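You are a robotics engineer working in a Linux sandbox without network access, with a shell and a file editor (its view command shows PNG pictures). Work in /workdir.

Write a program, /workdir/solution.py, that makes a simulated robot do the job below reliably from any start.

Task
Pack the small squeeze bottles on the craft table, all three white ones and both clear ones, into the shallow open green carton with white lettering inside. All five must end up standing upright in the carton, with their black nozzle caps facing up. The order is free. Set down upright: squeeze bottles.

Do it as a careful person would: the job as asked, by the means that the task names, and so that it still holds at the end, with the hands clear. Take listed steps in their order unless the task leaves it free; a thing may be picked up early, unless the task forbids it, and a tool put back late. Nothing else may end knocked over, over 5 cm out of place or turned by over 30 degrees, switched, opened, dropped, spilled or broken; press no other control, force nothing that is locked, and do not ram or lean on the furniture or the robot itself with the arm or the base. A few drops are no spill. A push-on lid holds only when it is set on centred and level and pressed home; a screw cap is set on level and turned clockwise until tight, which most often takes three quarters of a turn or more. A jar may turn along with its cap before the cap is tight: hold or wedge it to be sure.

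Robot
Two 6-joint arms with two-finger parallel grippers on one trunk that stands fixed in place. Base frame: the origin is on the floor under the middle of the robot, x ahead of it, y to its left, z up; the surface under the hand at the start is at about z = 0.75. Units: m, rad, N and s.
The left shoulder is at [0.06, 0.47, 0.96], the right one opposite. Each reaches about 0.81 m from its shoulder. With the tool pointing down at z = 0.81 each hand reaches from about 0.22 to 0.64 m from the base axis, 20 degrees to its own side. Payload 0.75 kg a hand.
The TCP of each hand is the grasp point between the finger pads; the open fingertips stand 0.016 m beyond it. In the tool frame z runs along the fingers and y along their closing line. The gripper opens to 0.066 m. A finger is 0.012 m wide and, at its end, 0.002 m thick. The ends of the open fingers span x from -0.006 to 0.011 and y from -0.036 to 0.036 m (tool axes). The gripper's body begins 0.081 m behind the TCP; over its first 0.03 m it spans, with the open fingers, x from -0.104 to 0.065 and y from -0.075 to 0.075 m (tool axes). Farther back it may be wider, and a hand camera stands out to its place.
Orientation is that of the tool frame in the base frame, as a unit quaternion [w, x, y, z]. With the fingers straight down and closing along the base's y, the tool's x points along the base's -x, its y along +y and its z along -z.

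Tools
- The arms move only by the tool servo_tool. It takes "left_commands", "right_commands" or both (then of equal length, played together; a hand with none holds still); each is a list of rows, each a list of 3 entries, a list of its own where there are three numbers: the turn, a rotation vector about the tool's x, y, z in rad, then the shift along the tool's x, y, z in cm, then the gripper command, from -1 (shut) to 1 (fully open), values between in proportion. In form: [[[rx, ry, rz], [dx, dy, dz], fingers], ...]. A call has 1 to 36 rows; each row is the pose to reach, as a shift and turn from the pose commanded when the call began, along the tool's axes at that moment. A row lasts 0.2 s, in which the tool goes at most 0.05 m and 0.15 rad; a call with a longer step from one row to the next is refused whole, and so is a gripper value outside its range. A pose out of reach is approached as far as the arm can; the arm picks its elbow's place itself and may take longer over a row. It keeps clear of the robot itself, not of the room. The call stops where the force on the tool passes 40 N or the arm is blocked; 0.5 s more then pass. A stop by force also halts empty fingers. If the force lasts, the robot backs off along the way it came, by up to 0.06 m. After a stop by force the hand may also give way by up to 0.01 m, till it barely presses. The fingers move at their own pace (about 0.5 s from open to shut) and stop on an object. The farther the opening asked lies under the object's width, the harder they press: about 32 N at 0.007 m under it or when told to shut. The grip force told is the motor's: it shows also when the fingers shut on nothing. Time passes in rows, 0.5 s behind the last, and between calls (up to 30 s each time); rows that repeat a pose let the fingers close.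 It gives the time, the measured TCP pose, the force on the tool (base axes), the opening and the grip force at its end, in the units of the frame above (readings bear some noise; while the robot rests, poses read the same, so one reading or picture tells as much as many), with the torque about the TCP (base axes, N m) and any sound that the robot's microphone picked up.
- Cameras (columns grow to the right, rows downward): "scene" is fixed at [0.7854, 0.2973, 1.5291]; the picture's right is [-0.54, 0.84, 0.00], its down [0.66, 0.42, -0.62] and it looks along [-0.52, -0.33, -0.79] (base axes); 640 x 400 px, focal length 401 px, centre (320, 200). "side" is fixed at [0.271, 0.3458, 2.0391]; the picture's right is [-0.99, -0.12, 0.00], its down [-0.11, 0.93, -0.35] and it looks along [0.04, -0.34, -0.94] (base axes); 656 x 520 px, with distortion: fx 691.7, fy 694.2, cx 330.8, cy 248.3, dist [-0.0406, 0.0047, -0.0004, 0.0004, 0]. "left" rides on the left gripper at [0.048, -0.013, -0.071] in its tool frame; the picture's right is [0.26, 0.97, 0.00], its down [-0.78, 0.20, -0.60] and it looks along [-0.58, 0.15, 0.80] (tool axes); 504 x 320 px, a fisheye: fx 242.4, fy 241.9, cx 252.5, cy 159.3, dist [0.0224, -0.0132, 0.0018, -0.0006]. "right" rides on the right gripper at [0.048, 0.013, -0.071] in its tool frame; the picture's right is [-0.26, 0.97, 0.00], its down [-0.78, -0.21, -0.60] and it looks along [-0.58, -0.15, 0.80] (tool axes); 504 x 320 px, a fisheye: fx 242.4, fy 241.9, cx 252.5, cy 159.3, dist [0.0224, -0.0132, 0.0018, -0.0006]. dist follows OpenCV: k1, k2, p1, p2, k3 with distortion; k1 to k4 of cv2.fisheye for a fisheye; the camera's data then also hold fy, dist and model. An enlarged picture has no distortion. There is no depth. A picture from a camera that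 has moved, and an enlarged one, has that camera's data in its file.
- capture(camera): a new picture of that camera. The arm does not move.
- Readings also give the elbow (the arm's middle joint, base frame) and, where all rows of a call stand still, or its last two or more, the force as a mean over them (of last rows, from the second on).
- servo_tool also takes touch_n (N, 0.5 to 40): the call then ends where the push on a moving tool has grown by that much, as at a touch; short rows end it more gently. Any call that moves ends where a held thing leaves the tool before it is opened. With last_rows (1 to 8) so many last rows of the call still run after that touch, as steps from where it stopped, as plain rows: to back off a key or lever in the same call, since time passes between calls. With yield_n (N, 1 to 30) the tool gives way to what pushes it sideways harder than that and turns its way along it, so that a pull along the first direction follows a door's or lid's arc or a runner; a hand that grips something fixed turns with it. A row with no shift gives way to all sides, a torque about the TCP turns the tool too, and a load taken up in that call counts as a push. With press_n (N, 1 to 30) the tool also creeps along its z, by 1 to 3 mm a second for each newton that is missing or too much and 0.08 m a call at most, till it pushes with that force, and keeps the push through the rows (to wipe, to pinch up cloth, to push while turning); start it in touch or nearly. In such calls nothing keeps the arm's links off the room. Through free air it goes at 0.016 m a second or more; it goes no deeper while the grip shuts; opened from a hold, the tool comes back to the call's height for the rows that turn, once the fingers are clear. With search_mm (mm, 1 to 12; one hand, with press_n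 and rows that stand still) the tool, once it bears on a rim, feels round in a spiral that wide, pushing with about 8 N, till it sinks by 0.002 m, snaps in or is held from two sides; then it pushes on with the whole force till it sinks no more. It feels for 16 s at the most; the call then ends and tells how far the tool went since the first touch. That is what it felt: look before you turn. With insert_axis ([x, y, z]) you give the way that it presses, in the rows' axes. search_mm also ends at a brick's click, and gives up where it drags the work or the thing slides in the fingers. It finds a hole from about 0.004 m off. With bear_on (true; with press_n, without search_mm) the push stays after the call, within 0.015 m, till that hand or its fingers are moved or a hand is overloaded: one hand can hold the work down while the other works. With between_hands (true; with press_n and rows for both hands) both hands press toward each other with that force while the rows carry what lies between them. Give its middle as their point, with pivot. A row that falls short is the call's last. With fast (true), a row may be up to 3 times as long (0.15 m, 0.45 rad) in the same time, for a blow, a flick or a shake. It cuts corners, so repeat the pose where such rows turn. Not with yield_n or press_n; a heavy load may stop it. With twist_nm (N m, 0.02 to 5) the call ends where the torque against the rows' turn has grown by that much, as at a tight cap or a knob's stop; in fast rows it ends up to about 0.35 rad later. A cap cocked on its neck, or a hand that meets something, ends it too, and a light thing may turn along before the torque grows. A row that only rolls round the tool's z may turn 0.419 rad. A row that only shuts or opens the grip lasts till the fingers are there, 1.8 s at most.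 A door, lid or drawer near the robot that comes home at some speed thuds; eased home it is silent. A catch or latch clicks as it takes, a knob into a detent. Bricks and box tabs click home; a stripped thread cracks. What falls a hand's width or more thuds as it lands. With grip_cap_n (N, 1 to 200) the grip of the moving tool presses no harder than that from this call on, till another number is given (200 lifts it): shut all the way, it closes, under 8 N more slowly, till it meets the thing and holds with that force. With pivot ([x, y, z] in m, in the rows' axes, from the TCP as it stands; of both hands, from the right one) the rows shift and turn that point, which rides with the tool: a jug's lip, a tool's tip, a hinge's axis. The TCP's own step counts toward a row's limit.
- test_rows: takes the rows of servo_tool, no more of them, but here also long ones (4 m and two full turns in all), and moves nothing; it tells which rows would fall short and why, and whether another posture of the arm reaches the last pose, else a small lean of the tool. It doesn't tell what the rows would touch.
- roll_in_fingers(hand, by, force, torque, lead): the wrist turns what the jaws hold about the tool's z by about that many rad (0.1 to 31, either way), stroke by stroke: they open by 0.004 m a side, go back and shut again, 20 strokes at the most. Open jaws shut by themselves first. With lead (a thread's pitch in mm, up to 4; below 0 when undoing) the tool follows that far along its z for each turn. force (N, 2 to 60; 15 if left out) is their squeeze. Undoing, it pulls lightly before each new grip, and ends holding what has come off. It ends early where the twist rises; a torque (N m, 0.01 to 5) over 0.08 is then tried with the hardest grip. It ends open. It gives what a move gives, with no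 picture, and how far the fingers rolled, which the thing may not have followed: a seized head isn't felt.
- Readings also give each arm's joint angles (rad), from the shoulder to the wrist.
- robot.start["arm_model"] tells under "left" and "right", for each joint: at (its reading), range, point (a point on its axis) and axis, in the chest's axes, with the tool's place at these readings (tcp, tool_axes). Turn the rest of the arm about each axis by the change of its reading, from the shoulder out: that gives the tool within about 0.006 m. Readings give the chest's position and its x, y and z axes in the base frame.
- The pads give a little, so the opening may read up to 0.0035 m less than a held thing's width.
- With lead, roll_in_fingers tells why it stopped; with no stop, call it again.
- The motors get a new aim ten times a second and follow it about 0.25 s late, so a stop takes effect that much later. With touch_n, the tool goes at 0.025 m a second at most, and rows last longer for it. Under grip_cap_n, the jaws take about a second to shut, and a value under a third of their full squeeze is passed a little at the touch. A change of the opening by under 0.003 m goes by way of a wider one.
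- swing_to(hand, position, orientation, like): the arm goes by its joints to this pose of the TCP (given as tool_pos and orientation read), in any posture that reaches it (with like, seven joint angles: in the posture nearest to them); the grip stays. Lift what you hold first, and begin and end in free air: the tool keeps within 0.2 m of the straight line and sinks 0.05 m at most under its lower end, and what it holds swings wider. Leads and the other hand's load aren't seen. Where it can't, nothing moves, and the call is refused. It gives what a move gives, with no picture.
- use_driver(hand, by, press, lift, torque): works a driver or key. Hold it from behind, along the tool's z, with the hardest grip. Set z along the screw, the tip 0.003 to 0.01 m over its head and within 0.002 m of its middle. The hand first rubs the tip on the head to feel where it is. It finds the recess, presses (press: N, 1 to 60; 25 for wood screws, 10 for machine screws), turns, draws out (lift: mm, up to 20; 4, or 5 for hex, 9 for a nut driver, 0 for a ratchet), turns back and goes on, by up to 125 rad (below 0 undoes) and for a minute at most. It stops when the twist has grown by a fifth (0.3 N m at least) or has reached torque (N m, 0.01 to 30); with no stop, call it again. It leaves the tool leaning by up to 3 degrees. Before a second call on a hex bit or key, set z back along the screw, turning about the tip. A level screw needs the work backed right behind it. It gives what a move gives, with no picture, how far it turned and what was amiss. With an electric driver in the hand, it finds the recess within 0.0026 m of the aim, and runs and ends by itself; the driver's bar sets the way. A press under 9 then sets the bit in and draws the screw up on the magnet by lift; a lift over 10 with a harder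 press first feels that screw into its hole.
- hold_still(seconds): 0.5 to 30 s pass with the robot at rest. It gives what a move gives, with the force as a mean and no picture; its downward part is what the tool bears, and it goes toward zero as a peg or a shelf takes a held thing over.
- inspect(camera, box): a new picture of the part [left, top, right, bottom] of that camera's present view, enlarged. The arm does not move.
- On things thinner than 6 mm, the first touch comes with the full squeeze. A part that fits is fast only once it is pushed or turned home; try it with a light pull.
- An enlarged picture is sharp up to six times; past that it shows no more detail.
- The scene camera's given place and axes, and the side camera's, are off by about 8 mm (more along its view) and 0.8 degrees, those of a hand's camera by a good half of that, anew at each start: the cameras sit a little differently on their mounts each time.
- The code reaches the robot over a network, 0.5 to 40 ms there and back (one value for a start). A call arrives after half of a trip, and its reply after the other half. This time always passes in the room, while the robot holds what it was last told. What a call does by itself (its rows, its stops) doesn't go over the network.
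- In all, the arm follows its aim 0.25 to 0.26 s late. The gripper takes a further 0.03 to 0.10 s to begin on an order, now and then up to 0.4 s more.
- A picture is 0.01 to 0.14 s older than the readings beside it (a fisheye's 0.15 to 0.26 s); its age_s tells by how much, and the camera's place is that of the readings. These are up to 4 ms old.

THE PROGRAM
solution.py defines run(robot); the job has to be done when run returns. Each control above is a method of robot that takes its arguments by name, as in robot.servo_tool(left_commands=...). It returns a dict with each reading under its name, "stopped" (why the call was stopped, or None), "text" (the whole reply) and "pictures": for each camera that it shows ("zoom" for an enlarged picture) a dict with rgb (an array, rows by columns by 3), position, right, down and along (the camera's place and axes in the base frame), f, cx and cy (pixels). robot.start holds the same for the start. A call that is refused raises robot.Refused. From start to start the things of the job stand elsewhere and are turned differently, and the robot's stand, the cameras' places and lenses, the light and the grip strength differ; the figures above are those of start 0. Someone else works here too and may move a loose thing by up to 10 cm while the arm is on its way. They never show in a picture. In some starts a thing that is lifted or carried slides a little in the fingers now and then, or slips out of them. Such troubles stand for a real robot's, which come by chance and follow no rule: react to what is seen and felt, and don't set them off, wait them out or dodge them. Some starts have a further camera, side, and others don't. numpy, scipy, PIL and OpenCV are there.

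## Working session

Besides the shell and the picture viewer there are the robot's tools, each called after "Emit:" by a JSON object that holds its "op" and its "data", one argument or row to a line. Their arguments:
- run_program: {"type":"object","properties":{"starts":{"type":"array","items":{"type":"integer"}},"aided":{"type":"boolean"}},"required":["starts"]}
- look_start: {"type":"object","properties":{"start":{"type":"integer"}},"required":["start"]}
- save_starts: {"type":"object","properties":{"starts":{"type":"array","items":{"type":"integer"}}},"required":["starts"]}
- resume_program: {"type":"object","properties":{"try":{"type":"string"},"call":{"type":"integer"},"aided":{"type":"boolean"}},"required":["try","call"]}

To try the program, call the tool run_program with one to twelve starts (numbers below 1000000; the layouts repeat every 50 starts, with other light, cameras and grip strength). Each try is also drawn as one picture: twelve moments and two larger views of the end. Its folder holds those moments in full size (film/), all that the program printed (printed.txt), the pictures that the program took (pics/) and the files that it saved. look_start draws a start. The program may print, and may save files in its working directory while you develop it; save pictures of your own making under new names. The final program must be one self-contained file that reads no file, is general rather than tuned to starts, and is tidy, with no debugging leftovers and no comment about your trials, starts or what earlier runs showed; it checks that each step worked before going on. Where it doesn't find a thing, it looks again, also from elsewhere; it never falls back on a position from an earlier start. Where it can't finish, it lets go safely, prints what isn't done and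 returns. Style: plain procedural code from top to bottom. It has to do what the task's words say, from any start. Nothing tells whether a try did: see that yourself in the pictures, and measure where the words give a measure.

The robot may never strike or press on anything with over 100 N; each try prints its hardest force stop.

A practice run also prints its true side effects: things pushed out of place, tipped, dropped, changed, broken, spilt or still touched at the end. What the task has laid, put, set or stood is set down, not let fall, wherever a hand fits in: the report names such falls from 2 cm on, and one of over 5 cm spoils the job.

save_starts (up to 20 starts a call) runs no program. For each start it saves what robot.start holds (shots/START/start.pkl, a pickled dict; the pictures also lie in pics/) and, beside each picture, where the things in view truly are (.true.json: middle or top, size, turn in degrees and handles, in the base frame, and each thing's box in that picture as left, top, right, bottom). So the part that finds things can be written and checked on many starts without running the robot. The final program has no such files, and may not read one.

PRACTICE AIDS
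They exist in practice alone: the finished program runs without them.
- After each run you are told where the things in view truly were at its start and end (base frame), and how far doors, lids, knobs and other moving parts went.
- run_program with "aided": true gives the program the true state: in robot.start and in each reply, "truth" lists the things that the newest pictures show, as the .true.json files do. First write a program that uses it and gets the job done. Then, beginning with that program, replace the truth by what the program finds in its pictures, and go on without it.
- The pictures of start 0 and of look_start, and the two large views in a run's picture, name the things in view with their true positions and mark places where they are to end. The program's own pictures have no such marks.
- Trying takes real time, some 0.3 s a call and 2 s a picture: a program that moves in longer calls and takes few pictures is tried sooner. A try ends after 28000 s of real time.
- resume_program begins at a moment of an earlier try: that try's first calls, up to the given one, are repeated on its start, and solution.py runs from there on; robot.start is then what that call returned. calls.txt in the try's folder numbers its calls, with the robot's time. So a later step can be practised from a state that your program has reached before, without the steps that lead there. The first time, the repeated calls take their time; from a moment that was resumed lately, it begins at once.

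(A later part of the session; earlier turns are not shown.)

```bash
cd /workdir && sed -n 420,900p dev/v3.py; cat dev/wrap.py; cat dev/sumry.py; cat dev/lg.py
```

```text
def stand_off(poses):
    steepness = np.maximum(-attitude(poses)[..., 2:, 2], 0.1)
    return backed(poses, np.clip((STAND_OFF - poses[..., 2:3]) / steepness, 0, 0.2))


def beside(hand, swing):
    """A pose close to the shoulder, swung outward by this angle."""
    shoulder = arms[hand]["shoulder"]
    heading = swing * np.sign(shoulder[1])
    return np.r_[shoulder + turn(heading * UP) @ [0.23, 0, 0.1], heading, 0, 0]


def rows(hand, path):
    arm = arms[hand]
    start, axes = arm["aim"]
    turns = Rotation.from_matrix(axes.T @ attitude(path) @ arm["skew"].T).as_rotvec()
    return {hand + "_commands": [[rotation.tolist(), shift.tolist(), 2 * arm["opening"] / FULL - 1]
                                 for rotation, shift in zip(turns, 100 * (path[:, :3] - start) @ axes)]}


def move(robot, hand, pose, step=0.04, hold=0, **options):
    """Goes straight to a pose, easing in and out. False if the robot stopped the move."""
    arm, start = arms[hand], aim(hand)
    change = pose - start
    count = int(np.ceil(1.5 * max(length(change[:3]) / step, np.abs(change[3:]).sum() / 0.145, 1e-3)))
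    t = np.minimum(np.arange(1, count + hold + 1) / count, 1)
    arm["parked"] = False
    for path in np.array_split(start + (t * t * (3 - 2 * t))[:, None] * change, int(np.ceil(len(t) / 36))):
        reply = robot.servo_tool(**rows(hand, path), **options)
        read(reply)
        dbg("move", hand, path[-1], "err", np.round(1000 * (arm["pos"] - path[-1, :3]), 1), "F", reply[hand + "_wrist_force"], "w", arm["width"], [l for l in reply["text"].split("\n") if "out of reach" in l] or "")
        arm["aim"] = path[-1, :3], attitude(path[-1]) @ arm["skew"].T
        arm["astray"] |= "out of reach" in reply["text"]
        if reply["stopped"]:
            arm.update(aim=(arm["pos"], arm["rot"]), astray=True)
            return False
    return True


def settle(robot, hand, pose, tolerance):
    """Goes to a pose and makes up for how far the soft arm trails. False if it is held back."""
    arm = arms[hand]
    for _ in range(3):
        lag = arm["aim"][0] - arm["pos"] if length(pose[:3] - arm["pos"]) < 0.06 else -0.005 * UP
        if not move(robot, hand, shifted(pose, np.clip(lag, -0.015, 0.015)), 0.025):
            return False
        if length(pose[:3] - arm["pos"]) < tolerance:
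            break
    return length(pose[:3] - arm["pos"]) < tolerance + 0.006


def fingers(robot, hand, opening):
    arms[hand]["opening"] = opening
    return move(robot, hand, aim(hand), hold=5 if opening == SHUT else 3, grip_cap_n=20)


def holding(hand):
    arm = arms[hand]
    if arm["width"] < RADIUS:
        arm["load"] = None
    return arm["load"] is not None


def set_out(robot, hand, pose):
    """From the parking place to a pose, coming down to it from above all the bottles."""
    return all(move(robot, hand, point, 0.048) for point in (beside(hand, 0), at_height(pose, max(pose[2], TRAVEL)), pose))


def park(robot, hand):
    """Backs out, rises and swings aside, out of the cameras' way. A bottle in the hand stays there."""
    arm = arms[hand]
    if arm["parked"]:
        return
    if aim(hand)[2] < STAND_OFF - 0.01 and not holding(hand):
        move(robot, hand, shifted(stand_off(aim(hand)), 0.015 * UP), 0.02)
    for _ in range(3):
        if aim(hand)[2] >= TRAVEL or move(robot, hand, at_height(aim(hand), TRAVEL + 0.015)):
            break
    if not holding(hand):
        arm["opening"] = FULL
    ready = beside(hand, 0)
    move(robot, hand, ready, 0.048)
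    if arm["astray"]:
        x, y, z, w = Rotation.from_matrix(attitude(ready) @ arm["skew"].T).as_quat()
        read(robot.swing_to(hand=hand, position=ready[:3].tolist(), orientation=[w, x, y, z], like=[0, -0.4, 0, 2, 0, 1.5, 0]))
        arm.update(aim=(ready[:3], attitude(ready) @ arm["skew"].T), astray=False)
    arm["parked"] = move(robot, hand, beside(hand, 1.05), 0.048)


# ---------------------------------------------------------------- what an arm can do, and at what cost

def strain(hand, poses):
    """Cost of the arm's posture at each pose: infinite near full stretch, a straight wrist or a joint's end."""
    rot = attitude(poses) @ arms[hand]["skew"].T
    wrist = poses[..., :3] - WRIST * rot[..., 2] - arms[hand]["shoulder"]
    span, out, side = length(wrist), unit(wrist), unit(np.cross(UP, wrist))
    slope = np.arccos(np.minimum(span / (2 * LINK), 1))[..., None]
    forearm = out * np.cos(slope) - np.cross(out, side) * np.sin(slope)
    hinge = unit(np.cross(forearm, rot[..., 2]))
    bend, roll, spin = angle(forearm, rot[..., 2]), angle(hinge, side), angle(hinge, rot[..., 1])
    possible = (length(wrist[..., :2]) > 0.1) & (span < SPAN) & (bend > 0.25) & (bend < 2.1) & (roll < 2.2) & (spin < 2.8)
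    cost = (np.maximum(span - 0.565, 0) / 0.02) ** 2 + (np.maximum(0.55 - bend, 0) / 0.2) ** 2 + (roll / 1.7) ** 4
    return np.where(possible, cost, np.inf)


def gripper_balls(hand, opening):
    """Balls (x, y, z, radius in tool axes) that cover the fingers, their rail, the camera and the wrist."""
    balls = []
    for back, side, edge in itertools.product((0.002, 0.014, 0.028, 0.044, 0.062, 0.082), (-1, 1), (-1, 0, 1)):
        r = 0.002 + min(0.28 * back, 0.016)
        balls.append([0.003 + edge * (0.004 + 0.33 * min(back, 0.07) - r / 2), side * (opening / 2 + r), 0.016 - back, r])
    balls += [[x, y, -0.099, 0.018] for x in (-0.018, 0.018) for y in np.linspace(-0.066, 0.066, 7)]
    across = arms[hand]["mount"]["position"][1]
    balls += [[0.051, across, -0.076, 0.016], [0.048, across, -0.097, 0.018]]
    balls += [[-0.078, 0, -0.108, 0.03], [-0.05, 0, -0.13, 0.025]] + [[0, 0, z, 0.045] for z in (-0.14, -0.17, -0.2)]
    return np.array(balls)


def swept(hand, poses, opening):
    """Centres and radii of the gripper's balls all along its way in to each pose."""
    balls = gripper_balls(hand, opening)
    centres = poses[..., None, :3] + balls[:, :3] @ attitude(poses).swapaxes(-1, -2)
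    way_out = (stand_off(poses) - poses)[..., None, :3]
    stages = (0, 0.12, 0.25, 0.4, 0.55, 0.75, 1)
    return np.concatenate([centres + t * way_out for t in stages], -2), np.tile(balls[:, 3], len(stages))


def bottle_gap(balls, bottle):
    (centres, radii), (foot, axis) = balls, bottle
    along = (centres - foot) @ axis
    across = np.sqrt(np.maximum(((centres - foot) ** 2).sum(-1) - along ** 2, 0))
    gaps = [np.hypot(np.maximum(across - r, 0), along - np.clip(along, 0, top))
            for r, top in ((RADIUS, 0.072), (0.012, 0.094), (0.006, 0.123))]
    return (np.min(gaps, 0) - radii).min(-1)


def carton_gap(balls, carton):
    """Clearance from the carton's walls and floor, and from the table."""
    centres, radii = balls
    beyond, z = beyond_walls(carton, centres), centres[..., 2]
    inside = beyond.max(-1) < 0
    walls = np.hypot(np.where(inside, beyond.max(-1), length(np.maximum(beyond, 0))), np.maximum(z - RIM, 0))
    return (np.minimum(walls, z - np.where(inside, FLOOR, TABLE)) - radii).min(-1)


def robot_gap(balls, hand):
    centres, radii = balls
    deck = np.hypot(np.maximum(centres[..., 0] - 0.175, 0), np.maximum(centres[..., 2] - 0.825, 0))
    column = length(centres[..., :2] - arms[hand]["shoulder"][:2]) - 0.09
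    return (np.minimum(deck, column) - radii).min(-1)


def clearance(hand, pose, opening, bottles):
    """The least gap to the mapped bottles on the way in to a pose in the arm's readings."""
    balls = swept(hand, shifted(pose, -arms[hand]["offset"]), opening)
    return min([bottle_gap(balls, bottle) for bottle in bottles], default=1)


def crowding(gap):
    return 50.0 * (gap < 0.003) + 3 * (np.maximum(0.028 - gap, 0) / 0.02) ** 2


def grip_pose(hand, bottle, rots):
    """Pinches a standing bottle above its middle, a lying one with the fingertips just off the table."""
    foot, axis = bottle
    point = foot + (MIDDLE - 0.008 * rots[..., 2] @ axis)[..., None] * axis - 0.003 * rots[..., 0]
    return pose_of(hand, point - (0 if upright(bottle) else 0.007 * rots[..., 2]), rots)


def options(bottle, tilts, opening, carton, others):
    """Costs, extra costs per other bottle, and poses of the grips on a bottle, by hand, tilt to its axis and spin."""
    foot, axis = bottle
    shape = (len(HANDS), len(tilts), len(SPINS))
    costs, blocks, poses = np.zeros(shape), np.zeros((len(others),) + shape), np.zeros(shape + (6,))
    grips = attitude(mesh([0], [0], [0], SPINS, [0], tilts)).reshape(len(SPINS), -1, 3, 3).swapaxes(0, 1)
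    for i, (hand, arm) in enumerate(arms.items()):
        side = unit(np.cross(axis, 0.01 * (foot - arm["shoulder"]) - UP))
        poses[i] = grip_pose(hand, bottle, np.column_stack([np.cross(side, axis), side, axis]) @ grips)
        reached = shifted(poses[i], arm["offset"])
        stops = [shifted(reached, -0.015 * UP), stand_off(reached), at_height(reached, TRAVEL + 0.01)]
        costs[i] = (strain(hand, np.array(stops)).max(0) + 2 * angle(attitude(reached)[..., 2], -UP) ** 2
                    + 0.3 * (reached[..., 3] - bearing(hand, reached)) ** 2)
        for failure in arm["failures"]:
            costs[i] += 4 * (length((poses[i] - failure) * [12, 12, 12, 1, 1, 1]) < 0.45)
        possible = np.isfinite(costs[i])
        if not possible.any():
            continue
        balls = swept(hand, poses[i][possible], opening)
        costs[i][possible] += (crowding(carton_gap(balls, carton) + 0.008)
                               + crowding(robot_gap((balls[0] + arm["offset"], balls[1]), hand) + 0.004))
        for n, other in enumerate(others):
            if 0.02 < apart(bottle, other) < 0.3:
                blocks[n, i][possible] = crowding(bottle_gap(balls, other))
    return costs, blocks, poses


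def reachable(robot, hand, poses):
    """Asks the robot whether the arm can follow these mapped poses from its parking place."""
    stops = [aim(hand), beside(hand, 0)] + [shifted(pose, arms[hand]["offset"]) for pose in poses]
    path = np.array([a + (b - a) * t for a, b in zip(stops, stops[1:]) for t in (1 / 3, 2 / 3, 1)])
    try:
        text = robot.test_rows(**rows(hand, path))["text"]
        if "fall short" in text: dbg("UNREACHABLE", text)
        return "fall short" not in text
    except robot.Refused:
        return False


def confirm(robot, hand, take, put):
    """None if the arm can do both halves of a step, else 0 or 1 for the half that it can't."""
    fetch = [] if holding(hand) else [at_height(stand_off(take), TRAVEL), stand_off(take), shifted(take, -0.015 * UP),
                                      at_height(take, TRAVEL + 0.01)]
    if reachable(robot, hand, fetch + [at_height(put, TRAVEL), shifted(put, -0.015 * UP), stand_off(put)]):
        return None
    return int(reachable(robot, hand, fetch))


def held_options(hand, tilts, others):
    """Like options, for the bottle that is in this hand already."""
    x, _, z = arms[hand]["load"][1]
    costs = np.full((len(HANDS), len(tilts), 1), np.inf)
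    costs[HANDS.index(hand), np.abs(tilts - np.arctan2(-x, -z)) < 0.12] = 0
    return costs, np.zeros((len(others),) + costs.shape), np.zeros(costs.shape + (6,))


def plan_packing(robot, carton, bottles):
    """The first step of the cheapest way, over all orders, slots and grips, to pack the standing bottles."""
    loose = [bottle for bottle in bottles if upright(bottle) and not packed(bottle)]
    fixed = [bottle for bottle in bottles if not upright(bottle) or packed(bottle)]
    slots = [(foot, UP) for foot in in_carton(carton, SLOTS)]
    slots = [slot for slot in slots if all(body_gap(slot, other) > 0.012 for other in fixed)]
    busy = [hand for hand in HANDS if holding(hand)]
    spots = [(arms[hand]["pos"], UP) for hand in busy] + loose + slots + fixed
    first_slot, first_fixed = len(busy) + len(loose), len(spots) - len(fixed)
    table = ([held_options(hand, TILTS, spots) for hand in busy] + [options(b, TILTS, WIDE, carton, spots) for b in loose]
             + [options(slot, TILTS, LOOSE, carton, spots) for slot in slots])
    gaps = np.array([[body_gap(a, b) for b in spots] for a in spots])

    @functools.lru_cache(None)
    def ways(spot, present):
        costs, blocks, _ = table[spot]
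        costs = costs + blocks[list(present)].sum(0)
        if spot >= first_slot:
            costs = costs + crowding(gaps[spot, list(present)] - 0.004).sum()
        return costs.min(2), costs.argmin(2)

    @functools.lru_cache(None)
    def best(left, filled):
        total, choice = 45.0 * len(left), None
        taken = filled + tuple(range(first_fixed, len(spots)))
        for slot in range(first_slot, first_fixed):
            if not left or (filled and gaps[slot, list(filled)].min() < 0.016):
                continue
            put, put_spin = ways(slot, taken)
            for bottle in left[:1] if left[0] < len(busy) else left:
                take, take_spin = ways(bottle, left + taken)
                i, j = np.unravel_index((take + put).argmin(), put.shape)
                cost = take[i, j] + put[i, j]
                if cost < min(total, 45):
                    cost += best(tuple(n for n in left if n != bottle), tuple(sorted(filled + (slot,))))[0]
                    if cost < total:
                        total, choice = cost, ((bottle, (i, j, take_spin[i, j])), (slot, (i, j, put_spin[i, j])))
        return total, choice

    for _ in range(20):
        total, choice = best(tuple(range(first_slot)), ())
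        if choice is None:
            break
        hand = HANDS[choice[0][1][0]]
        take, put = (table[spot][2][way] for spot, way in choice)
        dbg("plan", total, hand, take, put)
        fault = confirm(robot, hand, take, put)
        if fault is None:
            return dict(hand=hand, bottle=spots[choice[0][0]], take=take, goal=spots[choice[1][0]], put=put)
        spot, way = choice[fault]
        table[spot][0][way] = np.inf
        ways.cache_clear()
        best.cache_clear()
    return None


def body_gap(a, b):
    """The gap between two bottles, seen from above."""
    first, second = (foot[:2] + np.linspace(0.015, 0.105, 5)[:, None] * axis[:2] for foot, axis in (a, b))
    return length(first[:, None] - second).min() - 2 * RADIUS


# ---------------------------------------------------------------- mapping the table

def fixed_view(robot, name):
    return dict(develop(robot.capture(camera=name)["pictures"][name]), name=name, range=2.0, lean=0.01)


def hand_view(robot, hand):
    """A picture from the resting hand, placed in the arm's own readings."""
    arm = arms[hand]
    read(robot.hold_still(seconds=0.5))
    cam = dict(develop(robot.capture(camera=hand)["pictures"][hand]), name=hand, range=0.42, lean=0.04, **arm["mount"])
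    return carried(cam, arm["pos"], arm["rot"] @ arm["skew"])


def look_down(robot, hand, spot, distance):
    """Takes an empty hand's picture of a spot on the table and leaves the hand there. None if it can't."""
    arm = arms[hand]
    poses = np.array([np.r_[spot + arm["offset"], bearing(hand, spot), 0, tilt] for tilt in (0.4, 0.6, 0.2, 0)])
    poses = shifted(backed(poses, distance), 0.035 * attitude(poses)[..., 0])
    poses = poses[np.isfinite(strain(hand, poses) + strain(hand, at_height(poses, TRAVEL))) & (poses[:, 2] > STAND_OFF)]
    if holding(hand) or not len(poses) or not set_out(robot, hand, poses[0]):
        return None
    return hand_view(robot, hand)


def align(hand, cam, carton, spread, grid, least):
    """Corrects an arm's offset and skew by where its camera sees the mapped carton."""
    arm = arms[hand]
    x, score = fit_carton(carried(cam, -arm["offset"]), carton, arm["pos"] - arm["offset"], np.array(spread), grid)
    dbg("align", hand, np.round(1000 * x[:3], 1), np.round(np.degrees(x[3:]), 1), score, "offset", np.round(1000 * (arm["offset"] + x[:3]), 1))
    if score > least:
        arm["offset"] = arm["offset"] + x[:3]
        arm["skew"] = arm["rot"].T @ turn(x[3:]) @ arm["rot"] @ arm["skew"]
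    return score > least


def align_arms(robot, carton):
    """Lets each free hand look at the carton, unless it has seen it in this place already."""
    steps, leans = np.arange(-0.052, 0.053, 0.004), (-0.05, 0, 0.05)
    for hand, arm in arms.items():
        for distance in (0.23, 0.29):
            if arm["aligned_on"] is not None and length(arm["aligned_on"] - carton[:2]) < 0.03:
                break
            cam = look_down(robot, hand, np.r_[carton[:2], TABLE], distance)
            if cam and align(hand, cam, carton, [0.02, 0.02, 0.006, 0.05, 0.05, 0.05],
                             mesh(steps, steps, [0], leans, leans, leans), 0.2):
                arm["aligned_on"] = carton[:2]
            park(robot, hand)


def views(robot):
    """Pictures of the table from more and more places: the fixed cameras first, then the hands."""
    for name in ("scene", "side"):
        if name in robot.start["pictures"]:
            yield fixed_view(robot, name)
    centres = [np.r_[arm["aligned_on"], TABLE] for arm in arms.values() if arm["aligned_on"] is not None]
    visits = [(hand, spot) for spot in centres[:1] for hand in HANDS]
    for hand, spot in visits + [(HANDS[int(spot[1] < 0)], spot) for spot in LOOKOUTS]:
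        cam = look_down(robot, hand, spot, 0.3)
        park(robot, hand)
        if cam:
            yield carried(cam, -arms[hand]["offset"])


def zoomed_score(robot, cam, bottle):
    """How well a doubtful bottle fits in an enlarged picture of a fixed camera."""
    (u, v), (height, width) = project(cam, middle(bottle) + 0.012 * bottle[1]), cam["light"].shape
    half = 0.11 * cam["f"] / length(cam["position"] - middle(bottle))
    box = np.clip([u - half, v - half, u + half, v + half], 0, [width, height] * 2).astype(int)
    zoom = develop(robot.inspect(camera=cam["name"], box=box.tolist())["pictures"]["zoom"])
    prior = standing(bottle[0], bottle[0][2], 0.02, 0.002)
    return bottles_near(dict(zoom, position=cam["position"]), bottle, 0.004, 0.002, prior, 1)[0][1]


def survey(robot):
    """The carton and the bottles that are in no hand; looks from further places while any is missing."""
    carton, bottles = None, []
    expected = BOTTLES - sum(holding(hand) for hand in HANDS)
    for cam in views(robot):
        if carton is None or cam["name"] not in HANDS:
            seen, score = find_carton(cam)
            dbg("carton", cam["name"], seen, score)
            if carton is None and score > FAINT:
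                carton = seen
            elif carton is None:
                continue
            elif score > FAINT:
                cam = carried(cam, np.r_[carton[:2] - seen[:2], 0])
        for bottle, score in find_standing(cam, carton):
            if len(bottles) < expected and score > FAINT and all(apart(bottle, other) > 0.034 for other in bottles):
                s0 = score
                if score < SURE and cam["name"] not in HANDS:
                    score = zoomed_score(robot, cam, bottle)
                dbg("bottle", cam["name"], bottle[0], s0, score)
                if score > SURE:
                    bottles.append(bottle)
        align_arms(robot, carton)
        if len(bottles) == expected:
            break
    return carton, bottles


def disturbed(robot, hand, carton, bottles):
    """Whether the scene camera shows the carton or a bottle somewhere else than on the map."""
    cam = fixed_view(robot, "scene")
    seen, score = find_carton(cam)
    change = length(seen[:2] - carton[:2]) + CARTON[0] * abs(np.sin(seen[2] - carton[2]))
    if change > 0.008 and score > max(FAINT, carton_score(cam, carton)[0] + 0.12):
        dbg("DISTURBED carton", seen, score, carton_score(cam, carton))
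        return True
    gripper = unit(arms[hand]["pos"] - arms[hand]["offset"] - cam["position"])
    new = [(bottle, score) for bottle, score in find_standing(cam, carton)
           if score > SURE and all(apart(bottle, other) > 0.025 for other in bottles)
           and angle(unit(middle(bottle) - cam["position"]), gripper) > 0.08]
    if new: dbg("DISTURBED bottle", new)
    return bool(new)


# ---------------------------------------------------------------- taking a bottle and setting it down

def sight(robot, hand, bottle, radius, level):
    """The bottle nearest to where it is expected in the arm's readings, or None. A standing one shows the vertical."""
    arm = arms[hand]
    fits = bottles_near(hand_view(robot, hand), bottle, radius, 0.008, standing(arm["pos"], level, 0.07, 0.005),
                        4 if radius > 0.02 else 2)
    dbg("look", radius, "tcp", arm["pos"], *["%s%s %.2f" % (np.round(1000 * (f[0][0] - bottle[0])), np.round(np.degrees(f[0][1][:2] - bottle[1][:2]), 1), f[1]) for f in fits])
    fits = [(seen, score) for seen, score in fits if score > LIKELY and apart(seen, bottle) < radius + 0.012]
    if not fits:
        return None
    (foot, axis), _ = max(fits, key=lambda fit: fit[1] - 10 * apart(fit[0], bottle))
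    if length(middle(bottle) - arm["pos"]) < 0.05:
        return middle((foot, axis)) - MIDDLE * UP, UP
    fix = turn_between(axis, UP)
    arm["skew"] = arm["rot"].T @ fix @ arm["rot"] @ arm["skew"]
    return arm["pos"] + fix @ (foot - arm["pos"]), UP


def pick(robot, step, carton, bottles):
    """Closes in on a bottle under the hand's camera, grips it and lifts it. True if it is in the hand."""
    hand, mapped, rot = step["hand"], step["bottle"], attitude(step["take"])
    arm, others = arms[hand], [bottle for bottle in bottles if bottle is not mapped]
    arm["opening"] = WIDE
    if not set_out(robot, hand, stand_off(shifted(step["take"], arm["offset"]))) or disturbed(robot, hand, carton, bottles):
        return False
    bottle = sight(robot, hand, (mapped[0] + arm["offset"], mapped[1]), 0.04, mapped[0][2] + arm["offset"][2])
    if bottle is None:
        return False
    found, pose = (bottle[0] - arm["offset"], bottle[1]), grip_pose(hand, bottle, rot)
    if any(apart(found, other) < apart(found, mapped) for other in others) or (
            apart(found, mapped) > 0.02 and clearance(hand, pose, WIDE, others) < 0.003):
        return False
    if apart(found, mapped) > 0.01 and not move(robot, hand, stand_off(pose)):
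        return False
    for back, tolerance, radius in ((0.075, 0.012, 0.016), (0.035, 0.006, 0.01), (0, 0.003, 0.01)):
        if not settle(robot, hand, backed(grip_pose(hand, bottle, rot), back), tolerance):
            return False
        seen = sight(robot, hand, bottle, radius, bottle[0][2])
        if seen is None and back:
            return False
        bottle = seen or bottle
    pose = grip_pose(hand, bottle, rot)
    if length(pose[:3] - arm["pos"]) > 0.004 and not settle(robot, hand, pose, 0.003):
        return False
    if not fingers(robot, hand, SHUT) or abs(arm["width"] - 2 * RADIUS + 0.003) > 0.005:
        fingers(robot, hand, WIDE)
        return False
    axes = arm["rot"] @ arm["skew"]
    arm["load"] = (bottle[0] - arm["pos"]) @ axes, bottle[1] @ axes
    return move(robot, hand, at_height(aim(hand), TRAVEL + 0.01), 0.025) and holding(hand)


def load_pose(hand):
    arm = arms[hand]
    axes = arm["rot"] @ arm["skew"]
    return arm["pos"] + axes @ arm["load"][0], axes @ arm["load"][1]


def check_load(robot, hand):
    """Measures anew how the bottle sits in the fingers. Returns the picture with the bottle blanked, or None."""
    arm, cam = arms[hand], hand_view(robot, hand)
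    if not holding(hand):
        return None
    axes, (foot, axis) = arm["rot"] @ arm["skew"], load_pose(hand)

    def prior(feet, leans):
        shift = (feet + MIDDLE * leans - middle((foot, axis))) @ axes
        return np.c_[shift / [0.008, 0.003, 0.008], (leans - axis) @ axes / [0.15, 0.05, 0.15]]

    bottle, score = bottles_near(cam, (foot, axis), 0.008, 0.006, prior, 2)[0]
    if score < SURE:
        guesses = [(foot + (MIDDLE - slide) * axis - MIDDLE * lean, lean) for slide in (0, 0.012, 0.024)
                   for lean in turn(np.outer((-0.3, 0, 0.3), axes[:, 1])) @ axis]
        bottle, score = max([bottles_near(cam, guess, 0.008, 0.004, prior, 1)[0] for guess in guesses], key=lambda fit: fit[1])
    dbg("held", np.round(1000 * (bottle[0] - foot) @ axes, 1), "local", np.round(1000 * (middle(bottle) - arm["pos"]) @ axes, 1), "axis", np.round(np.degrees(bottle[1][:2]), 1), score, "w", arm["width"], "footz", bottle[0][2])


# ---- dev wrapper
import pickle as _pk, builtins as _b, traceback as _tb, time as _tm
np.set_printoptions(precision=4, suppress=True, linewidth=200)
_LOG=[];_TXT=[];_NOW=[0.0]
def dbg(*a):
    _TXT.append('%6.1f #%d '%(_NOW[0],len(_LOG))+' '.join(('%.4g'%x if isinstance(x,float) else str(x)) for x in a))
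def print(*a):
    dbg('PRINT',*a);_b.print(*a)
class _P:
    def __init__(s,r): s._r=r;s.start=r.start;s.Refused=r.Refused;s.truth=r.start.get('truth')
    def __getattr__(s,n):
        def f(**k):
            r=getattr(s._r,n)(**k)
            _NOW[0]=r.get('time',_NOW[0])
            if r.get('truth') is not None: s.truth=r['truth']
            e=dict(r);e['call']=n;e['args']={a:(b[-1] if a.endswith('commands') else b) for a,b in k.items()}
            e['pictures']={c:{a:(b if a!='rgb' else cv2.imencode('.png',b)[1]) for a,b in p.items()} for c,p in r.get('pictures',{}).items()}
            _LOG.append(e)
            if r.get('stopped'): dbg('STOPPED',r['stopped'])
            return r
        return f
_run=run
def run(robot):
    e=dict(robot.start);e['call']='start';e['args']={};e['pictures']={c:{a:(b if a!='rgb' else cv2.imencode('.png',b)[1]) for a,b in p.items()} for c,p in e['pictures'].items()};_LOG.append(e)
    try: _run(_P(robot))
    except Exception:
        dbg(_tb.format_exc());_b.print(_tb.format_exc()[-600:])
    finally:
        _pk.dump(_LOG,open('log.pkl','wb'));open('dbg.txt','w').write('\n'.join(_TXT)+'\n')
import sys,glob,re,numpy as np
for d in sorted(glob.glob(f'/workdir/runs/{sys.argv[1]}_start*')):
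    T=open(d+'/dbg.txt').read().split('\n')
    ev=[l[:170] for l in T if re.search('FAILED|DISTURBED|STOPPED|UNREACH|Traceback|Error|out of reach|RECOVER',l)]
    looks=[max(float(x) for x in re.findall(r'\] (-?\d\.\d\d)',l)) for l in T if ' look ' in l]
    held=[float(l.split('] ')[-1].split()[0]) for l in T if ' held ' in l]
    slides=[np.abs(np.array(l.split('[')[1].split(']')[0].split(),float)).max() for l in T if ' held ' in l]
    H=[float(T[i].split(' h ')[1]) for i in range(len(T)-2) if ' down ' in T[i] and ' down ' not in T[i+2]]
    cams=[l.split()[3] for l in T if ' bottle ' in l and l.split()[2]=='bottle']
    print(d.split('/')[-1],T[-2].split()[0],'plans',sum(' plan ' in l for l in T),'look min %.2f held min %.2f slide %.1f'%(min(looks+[9]),min(held+[9]),max(slides+[0])),'h',np.round(H).astype(int).tolist(),'cams',{c:cams.count(c) for c in set(cams)})
    for l in ev[:int(sys.argv[2]) if len(sys.argv)>2 else 6]: print('     ',l)
import pickle,cv2,glob,numpy as np
np.set_printoptions(precision=4, suppress=True, linewidth=200)
def load(run):
    d=run if '/' in run else sorted(glob.glob(f'/workdir/runs/*{run}'))[-1]
    L=pickle.load(open(d+'/log.pkl','rb'))
    for e in L:
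        for p in e['pictures'].values(): p['rgb']=cv2.imdecode(p['rgb'],1)
    return L
STD=('time','left_','right_','chest','left joints','right joints')
def notes(L):
    for i,e in enumerate(L):
        x=[l for l in e['text'].split('\n') if not l.startswith(STD) and l!='taken' and 'times; it has' not in l]
        if x or e['stopped']: print(i+1,e.get('time'),e['call'],e['stopped'],' | '.join(x)[:260])
if __name__=='__main__':
    import sys; notes(load(sys.argv[1]))
```

```bash
cd /workdir && sed -n 868,990p dev/v3.py; cat dev/see.py | tail -40; cat dev/mont.py; ls runs; ls dev
```

```text
    if length(pose[:3] - arm["pos"]) > 0.004 and not settle(robot, hand, pose, 0.003):
        return False
    if not fingers(robot, hand, SHUT) or abs(arm["width"] - 2 * RADIUS + 0.003) > 0.005:
        fingers(robot, hand, WIDE)
        return False
    axes = arm["rot"] @ arm["skew"]
    arm["load"] = (bottle[0] - arm["pos"]) @ axes, bottle[1] @ axes
    return move(robot, hand, at_height(aim(hand), TRAVEL + 0.01), 0.025) and holding(hand)


def load_pose(hand):
    arm = arms[hand]
    axes = arm["rot"] @ arm["skew"]
    return arm["pos"] + axes @ arm["load"][0], axes @ arm["load"][1]


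def check_load(robot, hand):
    """Measures anew how the bottle sits in the fingers. Returns the picture with the bottle blanked, or None."""
    arm, cam = arms[hand], hand_view(robot, hand)
    if not holding(hand):
        return None
    axes, (foot, axis) = arm["rot"] @ arm["skew"], load_pose(hand)

    def prior(feet, leans):
        shift = (feet + MIDDLE * leans - middle((foot, axis))) @ axes
        return np.c_[shift / [0.008, 0.003, 0.008], (leans - axis) @ axes / [0.15, 0.05, 0.15]]

    bottle, score = bottles_near(cam, (foot, axis), 0.008, 0.006, prior, 2)[0]
    if score < SURE:
        guesses = [(foot + (MIDDLE - slide) * axis - MIDDLE * lean, lean) for slide in (0, 0.012, 0.024)
                   for lean in turn(np.outer((-0.3, 0, 0.3), axes[:, 1])) @ axis]
        bottle, score = max([bottles_near(cam, guess, 0.008, 0.004, prior, 1)[0] for guess in guesses], key=lambda fit: fit[1])
    dbg("held", np.round(1000 * (bottle[0] - foot) @ axes, 1), "local", np.round(1000 * (middle(bottle) - arm["pos"]) @ axes, 1), "axis", np.round(np.degrees(bottle[1][:2]), 1), score, "w", arm["width"], "footz", bottle[0][2])
    if score > LIKELY:
        arm["load"] = (bottle[0] - arm["pos"]) @ axes, bottle[1] @ axes
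    hull = cv2.convexHull(bottle_outline(cam, load_pose(hand)[0][None], load_pose(hand)[1])[0][0].astype(np.int32))
    mask = cv2.dilate(cv2.fillConvexPoly(np.zeros(cam["green"].shape, np.uint8), hull, 1), np.ones((5, 5)))
    return dict(cam, green=np.where(mask, np.nan, cam["green"]))


def carry_pose(step, height):
    """The pose, in the arm's readings, that holds the bottle true to its goal and this high above it."""
    arm, (foot, axis), rot = arms[step["hand"]], step["goal"], attitude(step["put"])
    rot = turn_between(rot @ arm["load"][1], axis) @ rot
    return pose_of(step["hand"], foot + arm["offset"] + height * UP - rot @ arm["load"][0], rot)


def touch_down(robot, step):
    """Lowers the bottle in short steps until it stalls. False if that happens too high, on something else."""
    hand = step["hand"]
    arm = arms[hand]
    for _ in range(14):
        before = arm["pos"][2]
        if not move(robot, hand, shifted(aim(hand), -0.006 * UP), 0.006) or not holding(hand):
            return False
        height = arm["pos"][2] - carry_pose(step, 0)[2]
        stalled, pressing = before - arm["pos"][2] < 0.002, arm["pos"][2] - arm["aim"][0][2] > 0.022
        dbg("down", 1000 * (before - arm["pos"][2]), "h", 1000 * height)
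        if height < -0.015 or (height < 0.011 and (stalled or pressing)):
            return True
        if pressing:
            break
    arm["offset"] = arm["offset"] + 0.003 * UP
    return False


def put(robot, step, carton, bottles):
    """Carries the held bottle to its goal, sets it down and lets go. True if it did."""
    hand = step["hand"]
    arm = arms[hand]
    if arm["parked"] and not move(robot, hand, beside(hand, 0)):
        return False
    if not (move(robot, hand, at_height(carry_pose(step, 0), TRAVEL), 0.035) and check_load(robot, hand)):
        return False
    if not settle(robot, hand, at_height(carry_pose(step, 0), TRAVEL - 0.02), 0.012) or disturbed(robot, hand, carton, bottles):
        return False
    if not settle(robot, hand, carry_pose(step, 0.035), 0.008) or disturbed(robot, hand, carton, bottles):
        return False
    cam = check_load(robot, hand)
    if cam is None:
        return False
    if packed(step["goal"]):
        steps = np.arange(-0.012, 0.013, 0.003)
        align(hand, cam, carton, [0.005, 0.005, 0.003, 0.02, 0.02, 0.015], mesh(steps, steps, *[[0]] * 4), 0.1)
    dbg("goal", step["goal"][0], "local", (step["goal"][0][:2] - carton[:2]) @ turn(carton[2] * UP)[:2, :2])
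    if not (settle(robot, hand, carry_pose(step, 0.02), 0.005) and touch_down(robot, step)):
        return False
    arm["load"] = None
    fingers(robot, hand, WIDE if clearance(hand, carry_level(hand), WIDE, bottles) > 0.01 else LOOSE)
    return True


def carry_level(hand):
    arm = arms[hand]
    return pose_of(hand, arm["pos"], arm["rot"] @ arm["skew"])


def run(robot):
    set_up(robot)
    carton, bottles = None, []
    for _ in range(ROUNDS):
        for hand in HANDS:
            park(robot, hand)
        carton, bottles = survey(robot)
        if carton is None or sum(map(packed, bottles)) == BOTTLES:
            break
        step = plan_packing(robot, carton, bottles)
        if step is None:
            break
        hand = step["hand"]
        if not (holding(hand) or pick(robot, step, carton, bottles)):
            dbg("PICK FAILED")
            arms[hand]["failures"].append(step["take"])
        elif not put(robot, step, carton, [bottle for bottle in bottles if bottle is not step["bottle"]]):
            dbg("PUT FAILED")
            arms[hand]["failures"].append(step["put"])
    print(f"{sum(map(packed, bottles))} of {BOTTLES} bottles stand in the carton.")
    return pixels, along[..., ::-1] * [-1, 1]

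def carton_edges(cam, pixels, normals, reach):
    return -contrast(cam["green"], pixels, normals, reach) * np.nan_to_num(sample(cam["bright"], pixels + (reach + 1) * normals)) / 15

def carton_score(cam, carton, pivot, x, reach):
    return np.tanh(carton_edges(cam, *carton_outline(cam, carton, pivot, x), reach) / 1.5).mean(1)

def fit_carton(cam, carton, pivot, spread, grid):
    outline = functools.partial(carton_outline, cam, carton, pivot)
    reach = np.clip(0.005 * cam["f"] / np.linalg.norm(cam["position"] - in_carton(carton, np.zeros(2))), 2, 8)
    score = lambda x, reach: carton_score(cam, carton, pivot, x, reach) - 0.003 * ((x / spread) ** 2).sum(1)
    x = grid[score(grid, reach).argmax()]
    x, _ = climb(lambda x: score(x, 0.6 * reach), x, np.minimum(spread, [0.003] * 3 + [0.02] * 3), 2)
    x = snap(outline, functools.partial(carton_edges, cam), x, lambda x: x / spread, (reach, 0.5 * reach + 1, 2))
    return x, carton_score(cam, carton, pivot, x[None], 2)[0]

def mesh(*axes):
    return np.stack(np.meshgrid(*axes, indexing="ij"), -1).reshape(-1, len(axes))

def find_carton(cam):
    middles = mesh(np.arange(0.2, 0.8, 0.008), np.arange(-0.45, 0.45, 0.008), [FLOOR])
    ring = np.array([turn(a * UP)[0] * r for a in np.arange(0, 6.2, 0.4) for r in (0.03, 0.06)])
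    green = (sample(cam["green"], project(cam, middles[:, None] + ring)) > 6).mean(1)
    middles = middles[green > 0.4 * green.max()]
    poses = np.array([(x, y, yaw) for x, y, _ in middles for yaw in np.radians(range(0, 180, 6))])
    best = poses[carton_score(cam, np.zeros(3), TABLE * UP, as_x(poses), 3).argmax()]
    x, score = fit_carton(cam, best, np.r_[best[:2], TABLE], np.array([0.05, 0.05, 0.015, 1e-4, 1e-4, 0.3]), np.zeros((1, 6)))
    return np.r_[best[:2] + x[:2] @ turn(x[5] * UP)[:2, :2], best[2] - x[5]], score

def as_x(poses):
    c, s = np.cos(poses[:, 2]), np.sin(poses[:, 2])
    return np.c_[c * poses[:, 0] + s * poses[:, 1], -s * poses[:, 0] + c * poses[:, 1], 0 * poses, -poses[:, 2]]

def show_carton(cam,carton,pivot,x,k=1,im=None):
    if im is None: im=cv2.resize((255*(cam['rgb']/255.)**0.8).astype(np.uint8),None,fx=k,fy=k,interpolation=cv2.INTER_CUBIC)
    uv,n=carton_outline(cam,carton,pivot,x[None]);e=carton_edges(cam,uv,n,2)
    for q,m,t in zip(uv[0],n[0],e[0]):
        if np.abs(q).max()<2000: cv2.line(im,tuple((q*k).round().astype(int)),tuple(((q+5*m)*k).round().astype(int)),(0,0,255) if t>0.7 else (255,0,0),1)
    return im
import sys,numpy as np
from PIL import Image, ImageDraw
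def mont(files,out,cols,w=None,h=None):
    ims=[Image.open(f).convert('RGB') if isinstance(f,str) else Image.fromarray(f) for f in files]
    w=w or ims[0].width; h=h or int(ims[0].height*w/ims[0].width)
    rows=(len(ims)+cols-1)//cols
    M=Image.new('RGB',(cols*w,rows*h))
    for i,im in enumerate(ims):
        s=min(w/im.width,h/im.height)
        im=im.resize((int(im.width*s),int(im.height*s)),Image.LANCZOS)
        if isinstance(files[i],str): ImageDraw.Draw(im).text((3,3),files[i].split('/')[-1],fill=(0,255,255))
        M.paste(im,(i%cols*w,i//cols*h))
    M.save(out)
if __name__=='__main__':
    mont(sys.argv[4:],sys.argv[1],int(sys.argv[2]),int(sys.argv[3]))
002_start0
003_start16
003_start8
004_start0
005_start0
006_start1
006_start2
006_start3
006_start4
006_start5
006_start6
007_start10
007_start11
007_start12
007_start13
007_start14
007_start15
007_start16
007_start4
007_start5
007_start7
007_start8
007_start9
008_start50
008_start51
008_start54
008_start58
008_start62
008_start66
009_start100
009_start101
009_start104
009_start108
009_start112
009_start117
009_start118
009_start119
base.py
geo.py
lg.py
mkset.py
mont.py
see.py
sumry.py
v1.py
v2.py
v3.py
vis.py
wrap.py
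```

```bash
cd /workdir && grep -n "def show" -A12 dev/see.py | head -30; grep -E " held | look | plan " runs/009_start101/dbg.txt | head -24 | cut -c1-250; grep -E " held " runs/009_start117/dbg.txt | cut -c1-200; cat runs/009_start101/printed.txt | tail -30
```

```text
62:def show(cam,foot,axis,k=2,im=None):
63-    if im is None: im=cv2.resize((255*(cam['rgb']/255.)**0.7).astype(np.uint8),None,fx=k,fy=k,interpolation=cv2.INTER_CUBIC)
64-    uv,n=bottle_outline(cam,foot[None],axis)
65-    for q,m,t in zip(uv[0],n[0],PART.astype(int)):
66-        cv2.line(im,tuple((q*k).round().astype(int)),tuple(((q+3*m*(k<3))*k).round().astype(int)),[(255,0,0),(0,255,0),(0,255,255),(255,0,255),(0,0,255),(255,255,0)][t],1)
67-    return im
68-
69-def snap(outline, strength, x, prior, reaches):
70-    for reach in reaches:
71-        pixels, normals = outline(x[None])
72-        t = np.arange(-reach, reach + 0.01, 0.25)
73-        found = strength(pixels + t[:, None, None] * normals, normals, 1)
74-        best = t[found.argmax(0)]
--
191:def show_carton(cam,carton,pivot,x,k=1,im=None):
192-    if im is None: im=cv2.resize((255*(cam['rgb']/255.)**0.8).astype(np.uint8),None,fx=k,fy=k,interpolation=cv2.INTER_CUBIC)
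193-    uv,n=carton_outline(cam,carton,pivot,x[None]);e=carton_edges(cam,uv,n,2)
194-    for q,m,t in zip(uv[0],n[0],e[0]):
195-        if np.abs(q).max()<2000: cv2.line(im,tuple((q*k).round().astype(int)),tuple(((q+5*m)*k).round().astype(int)),(0,0,255) if t>0.7 else (255,0,0),1)
196-    return im
  43.7 #26 plan 21.25 left [ 0.3929  0.1992  0.806  -1.9888  0.      1.1345] [ 0.6445  0.0774  0.8301 -0.8527 -0.      1.1345]
  58.1 #33 look 0.04 tcp [0.4841 0.343  0.8978] [ 15. -17.  11.][-1.3  3.1] 0.90 [ 15. -17.  11.][-1.2  3.4] 0.90 [ 15. -17.  11.][-1.2  3.6] 0.90 [ 15. -17.  11.][-1.3  3.5] 0.90
  62.3 #37 look 0.016 tcp [0.451  0.2308 0.8418] [0. 1. 1.][0.4 0.1] 0.78 [ -7. -13.   3.][3.9 4.2] 0.77
  64.6 #40 look 0.01 tcp [0.4351 0.1987 0.8261] [0. 0. 1.][-0.1 -0. ] 0.73 [10.  8. -0.][2.  0.5] 0.36
  66.9 #43 look 0.01 tcp [0.4228 0.17   0.8106] [-4. -6.  1.][2.3 3.5] 0.69 [-6. -9. -6.][-0.5 -1.3] 0.21
  78.7 #51 held [-8.   2.6  9.6] local [-0.9  1.7  2.4] axis [-7.7  4.7] 0.7294 w 0.0314 footz 0.9352
  84.8 #57 held [ 5.1  0.2 -4.8] local [ 3.2  1.8 -0.9] axis [ 1.1 -1.5] 0.6677 w 0.0314 footz 0.8089
 104.5 #71 plan 15.03 left [ 0.2712  0.1952  0.8077 -1.9572  0.      0.7854] [ 0.5774  0.0753  0.8318 -0.1296  0.      0.7854]
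 117.8 #78 look 0.04 tcp [0.3329 0.2817 0.932 ] [ 16. -15.   2.][-0.3 -0.2] 0.93 [ 16. -15.   2.][-0.2 -0.1] 0.93 [ 16. -15.   2.][-0.1  0.1] 0.93 [ 16. -15.   2.][-0.2  0.1] 0.93
 121.6 #82 look 0.016 tcp [0.3251 0.2079 0.8661] [-0.  2.  1.][0.4 0.7] 0.89 [-0.  2.  1.][0.4 0.7] 0.89
 123.9 #85 look 0.01 tcp [0.3128 0.1854 0.8355] [0. 0. 0.][ 0.1 -0.2] 0.86 [0. 0. 0.][ 0.1 -0.1] 0.86
 126.9 #89 look 0.01 tcp [0.3044 0.162  0.8107] [-0.  0.  0.][0.  0.4] 0.89 [-0.  0.  0.][0.2 0.2] 0.87
 138.0 #94 held [ 0.2  2.3 -0.2] local [8.1 0.2 2.7] axis [-0.1  0.4] 0.8724 w 0.0327 footz 0.9275
 143.4 #100 held [ 0.2  0.2 -0.2] local [8.2 0.3 2.6] axis [-0.1  0.1] 0.866 w 0.0327 footz 0.8111
 159.9 #113 plan 10.26 left [ 0.4011  0.023   0.8082 -0.6584 -0.      0.4887] [ 0.5086  0.0716  0.8325 -0.4654 -0.      0.4887]
 170.2 #120 look 0.04 tcp [0.3683 0.0454 0.9328] [ 2. -7.  1.][1.  1.2] 0.78 [ 2. -7.  1.][0.8 1.3] 0.78 [13. 28.  2.][0.5 0.4] 0.31 [-38.  19.   2.][-0.1  1.6] 0.23
 172.8 #123 look 0.016 tcp [0.392  0.0282 0.8716] [ 1. -1.  1.][-0.1  0.1] 0.85 [ 1. -1.  0.][0.1 0. ] 0.85
 175.1 #126 look 0.01 tcp [0.4097 0.0127 0.8384] [0. 0. 0.][-0.2  0. ] 0.89 [0. 0. 1.][-0.1  0.1] 0.89
 177.4 #129 look 0.01 tcp [0.4233 0.0029 0.8087] [ 1. -0.  0.][-0.2  0. ] 0.88 [ 3. -1. -3.][-1.9  0.6] 0.48
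 185.6 #134 held [-0.   0.1 -0.3] local [8.  0.5 6.2] axis [ 0.5 -0. ] 0.8164 w 0.0333 footz 0.9277
 191.1 #140 held [-0.2  0.1  0.1] local [8.  0.5 6.2] axis [-0.1  0.3] 0.8419 w 0.0333 footz 0.8076
 207.9 #154 plan 9.537 right [ 0.6231 -0.0778  0.8068  1.1308  0.      0.9599] [ 0.5793  0.0107  0.831   1.0081 -0.      0.9599]
 219.8 #161 look 0.04 tcp [ 0.5697 -0.2412  0.9301] [-11.  -1.  -8.][2.1 1.7] 0.76 [-12.  -1.  -8.][2.2 1.7] 0.76 [-11.  -0.  -8.][2.  1.6] 0.76 [-29. -13.   4.][ 1. -2.] 0.31
 223.3 #164 look 0.016 tcp [ 0.6067 -0.145   0.8478] [ 1. -1. -0.][-0.6 -0.7] 0.92 [ 2. -1. -0.][-4.8  2.1] 0.50
  70.9 #45 held [ 0.2  3.2 -0.1] local [8.4 0.3 1.8] axis [-0.2 -1.2] 0.837 w 0.0326 footz 0.931
  76.2 #51 held [ 0.5  0.2 -0.5] local [8.7 0.3 1.5] axis [ 0.1 -0.2] 0.8279 w 0.0326 footz 0.812
 123.8 #83 held [-0.6  1.3  0.3] local [8.  0.6 1.6] axis [-0.8  0.1] 0.8961 w 0.0331 footz 0.9288
 129.0 #89 held [ 0.2 -0.1 -0.2] local [8.  0.6 1.6] axis [-0.1 -0.3] 0.8843 w 0.0331 footz 0.8115
 175.7 #122 held [-15.1   7.4   7.1] local [-0.3  3.4  9.4] axis [-9.3  0.6] 0.7817 w 0.0334 footz 0.9282
 181.9 #128 held [-1.8 -7.5  1.4] local [-1.5 -0.5 10.5] axis [1.  3.8] 0.7339 w 0.0334 footz 0.8132
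 228.5 #164 held [-0.8  0.4  0.6] local [ 7.6 -0.4  4.7] axis [-0.4 -0.7] 0.8552 w 0.0336 footz 0.93
 234.0 #170 held [-0.1  0.   0.1] local [ 7.5 -0.4  4.7] axis [-0.3 -0.7] 0.8414 w 0.0336 footz 0.8122
 278.9 #203 held [-0.6  2.1 -0.1] local [7.7 0.5 4.6] axis [-1.1  0. ] 0.789 w 0.0343 footz 0.9286
 284.2 #209 held [ 0.1  0.  -0. ] local [7.7 0.5 4.6] axis [-0.4 -0.1] 0.8063 w 0.0343 footz 0.8121
5 of 5 bottles stand in the carton.
```

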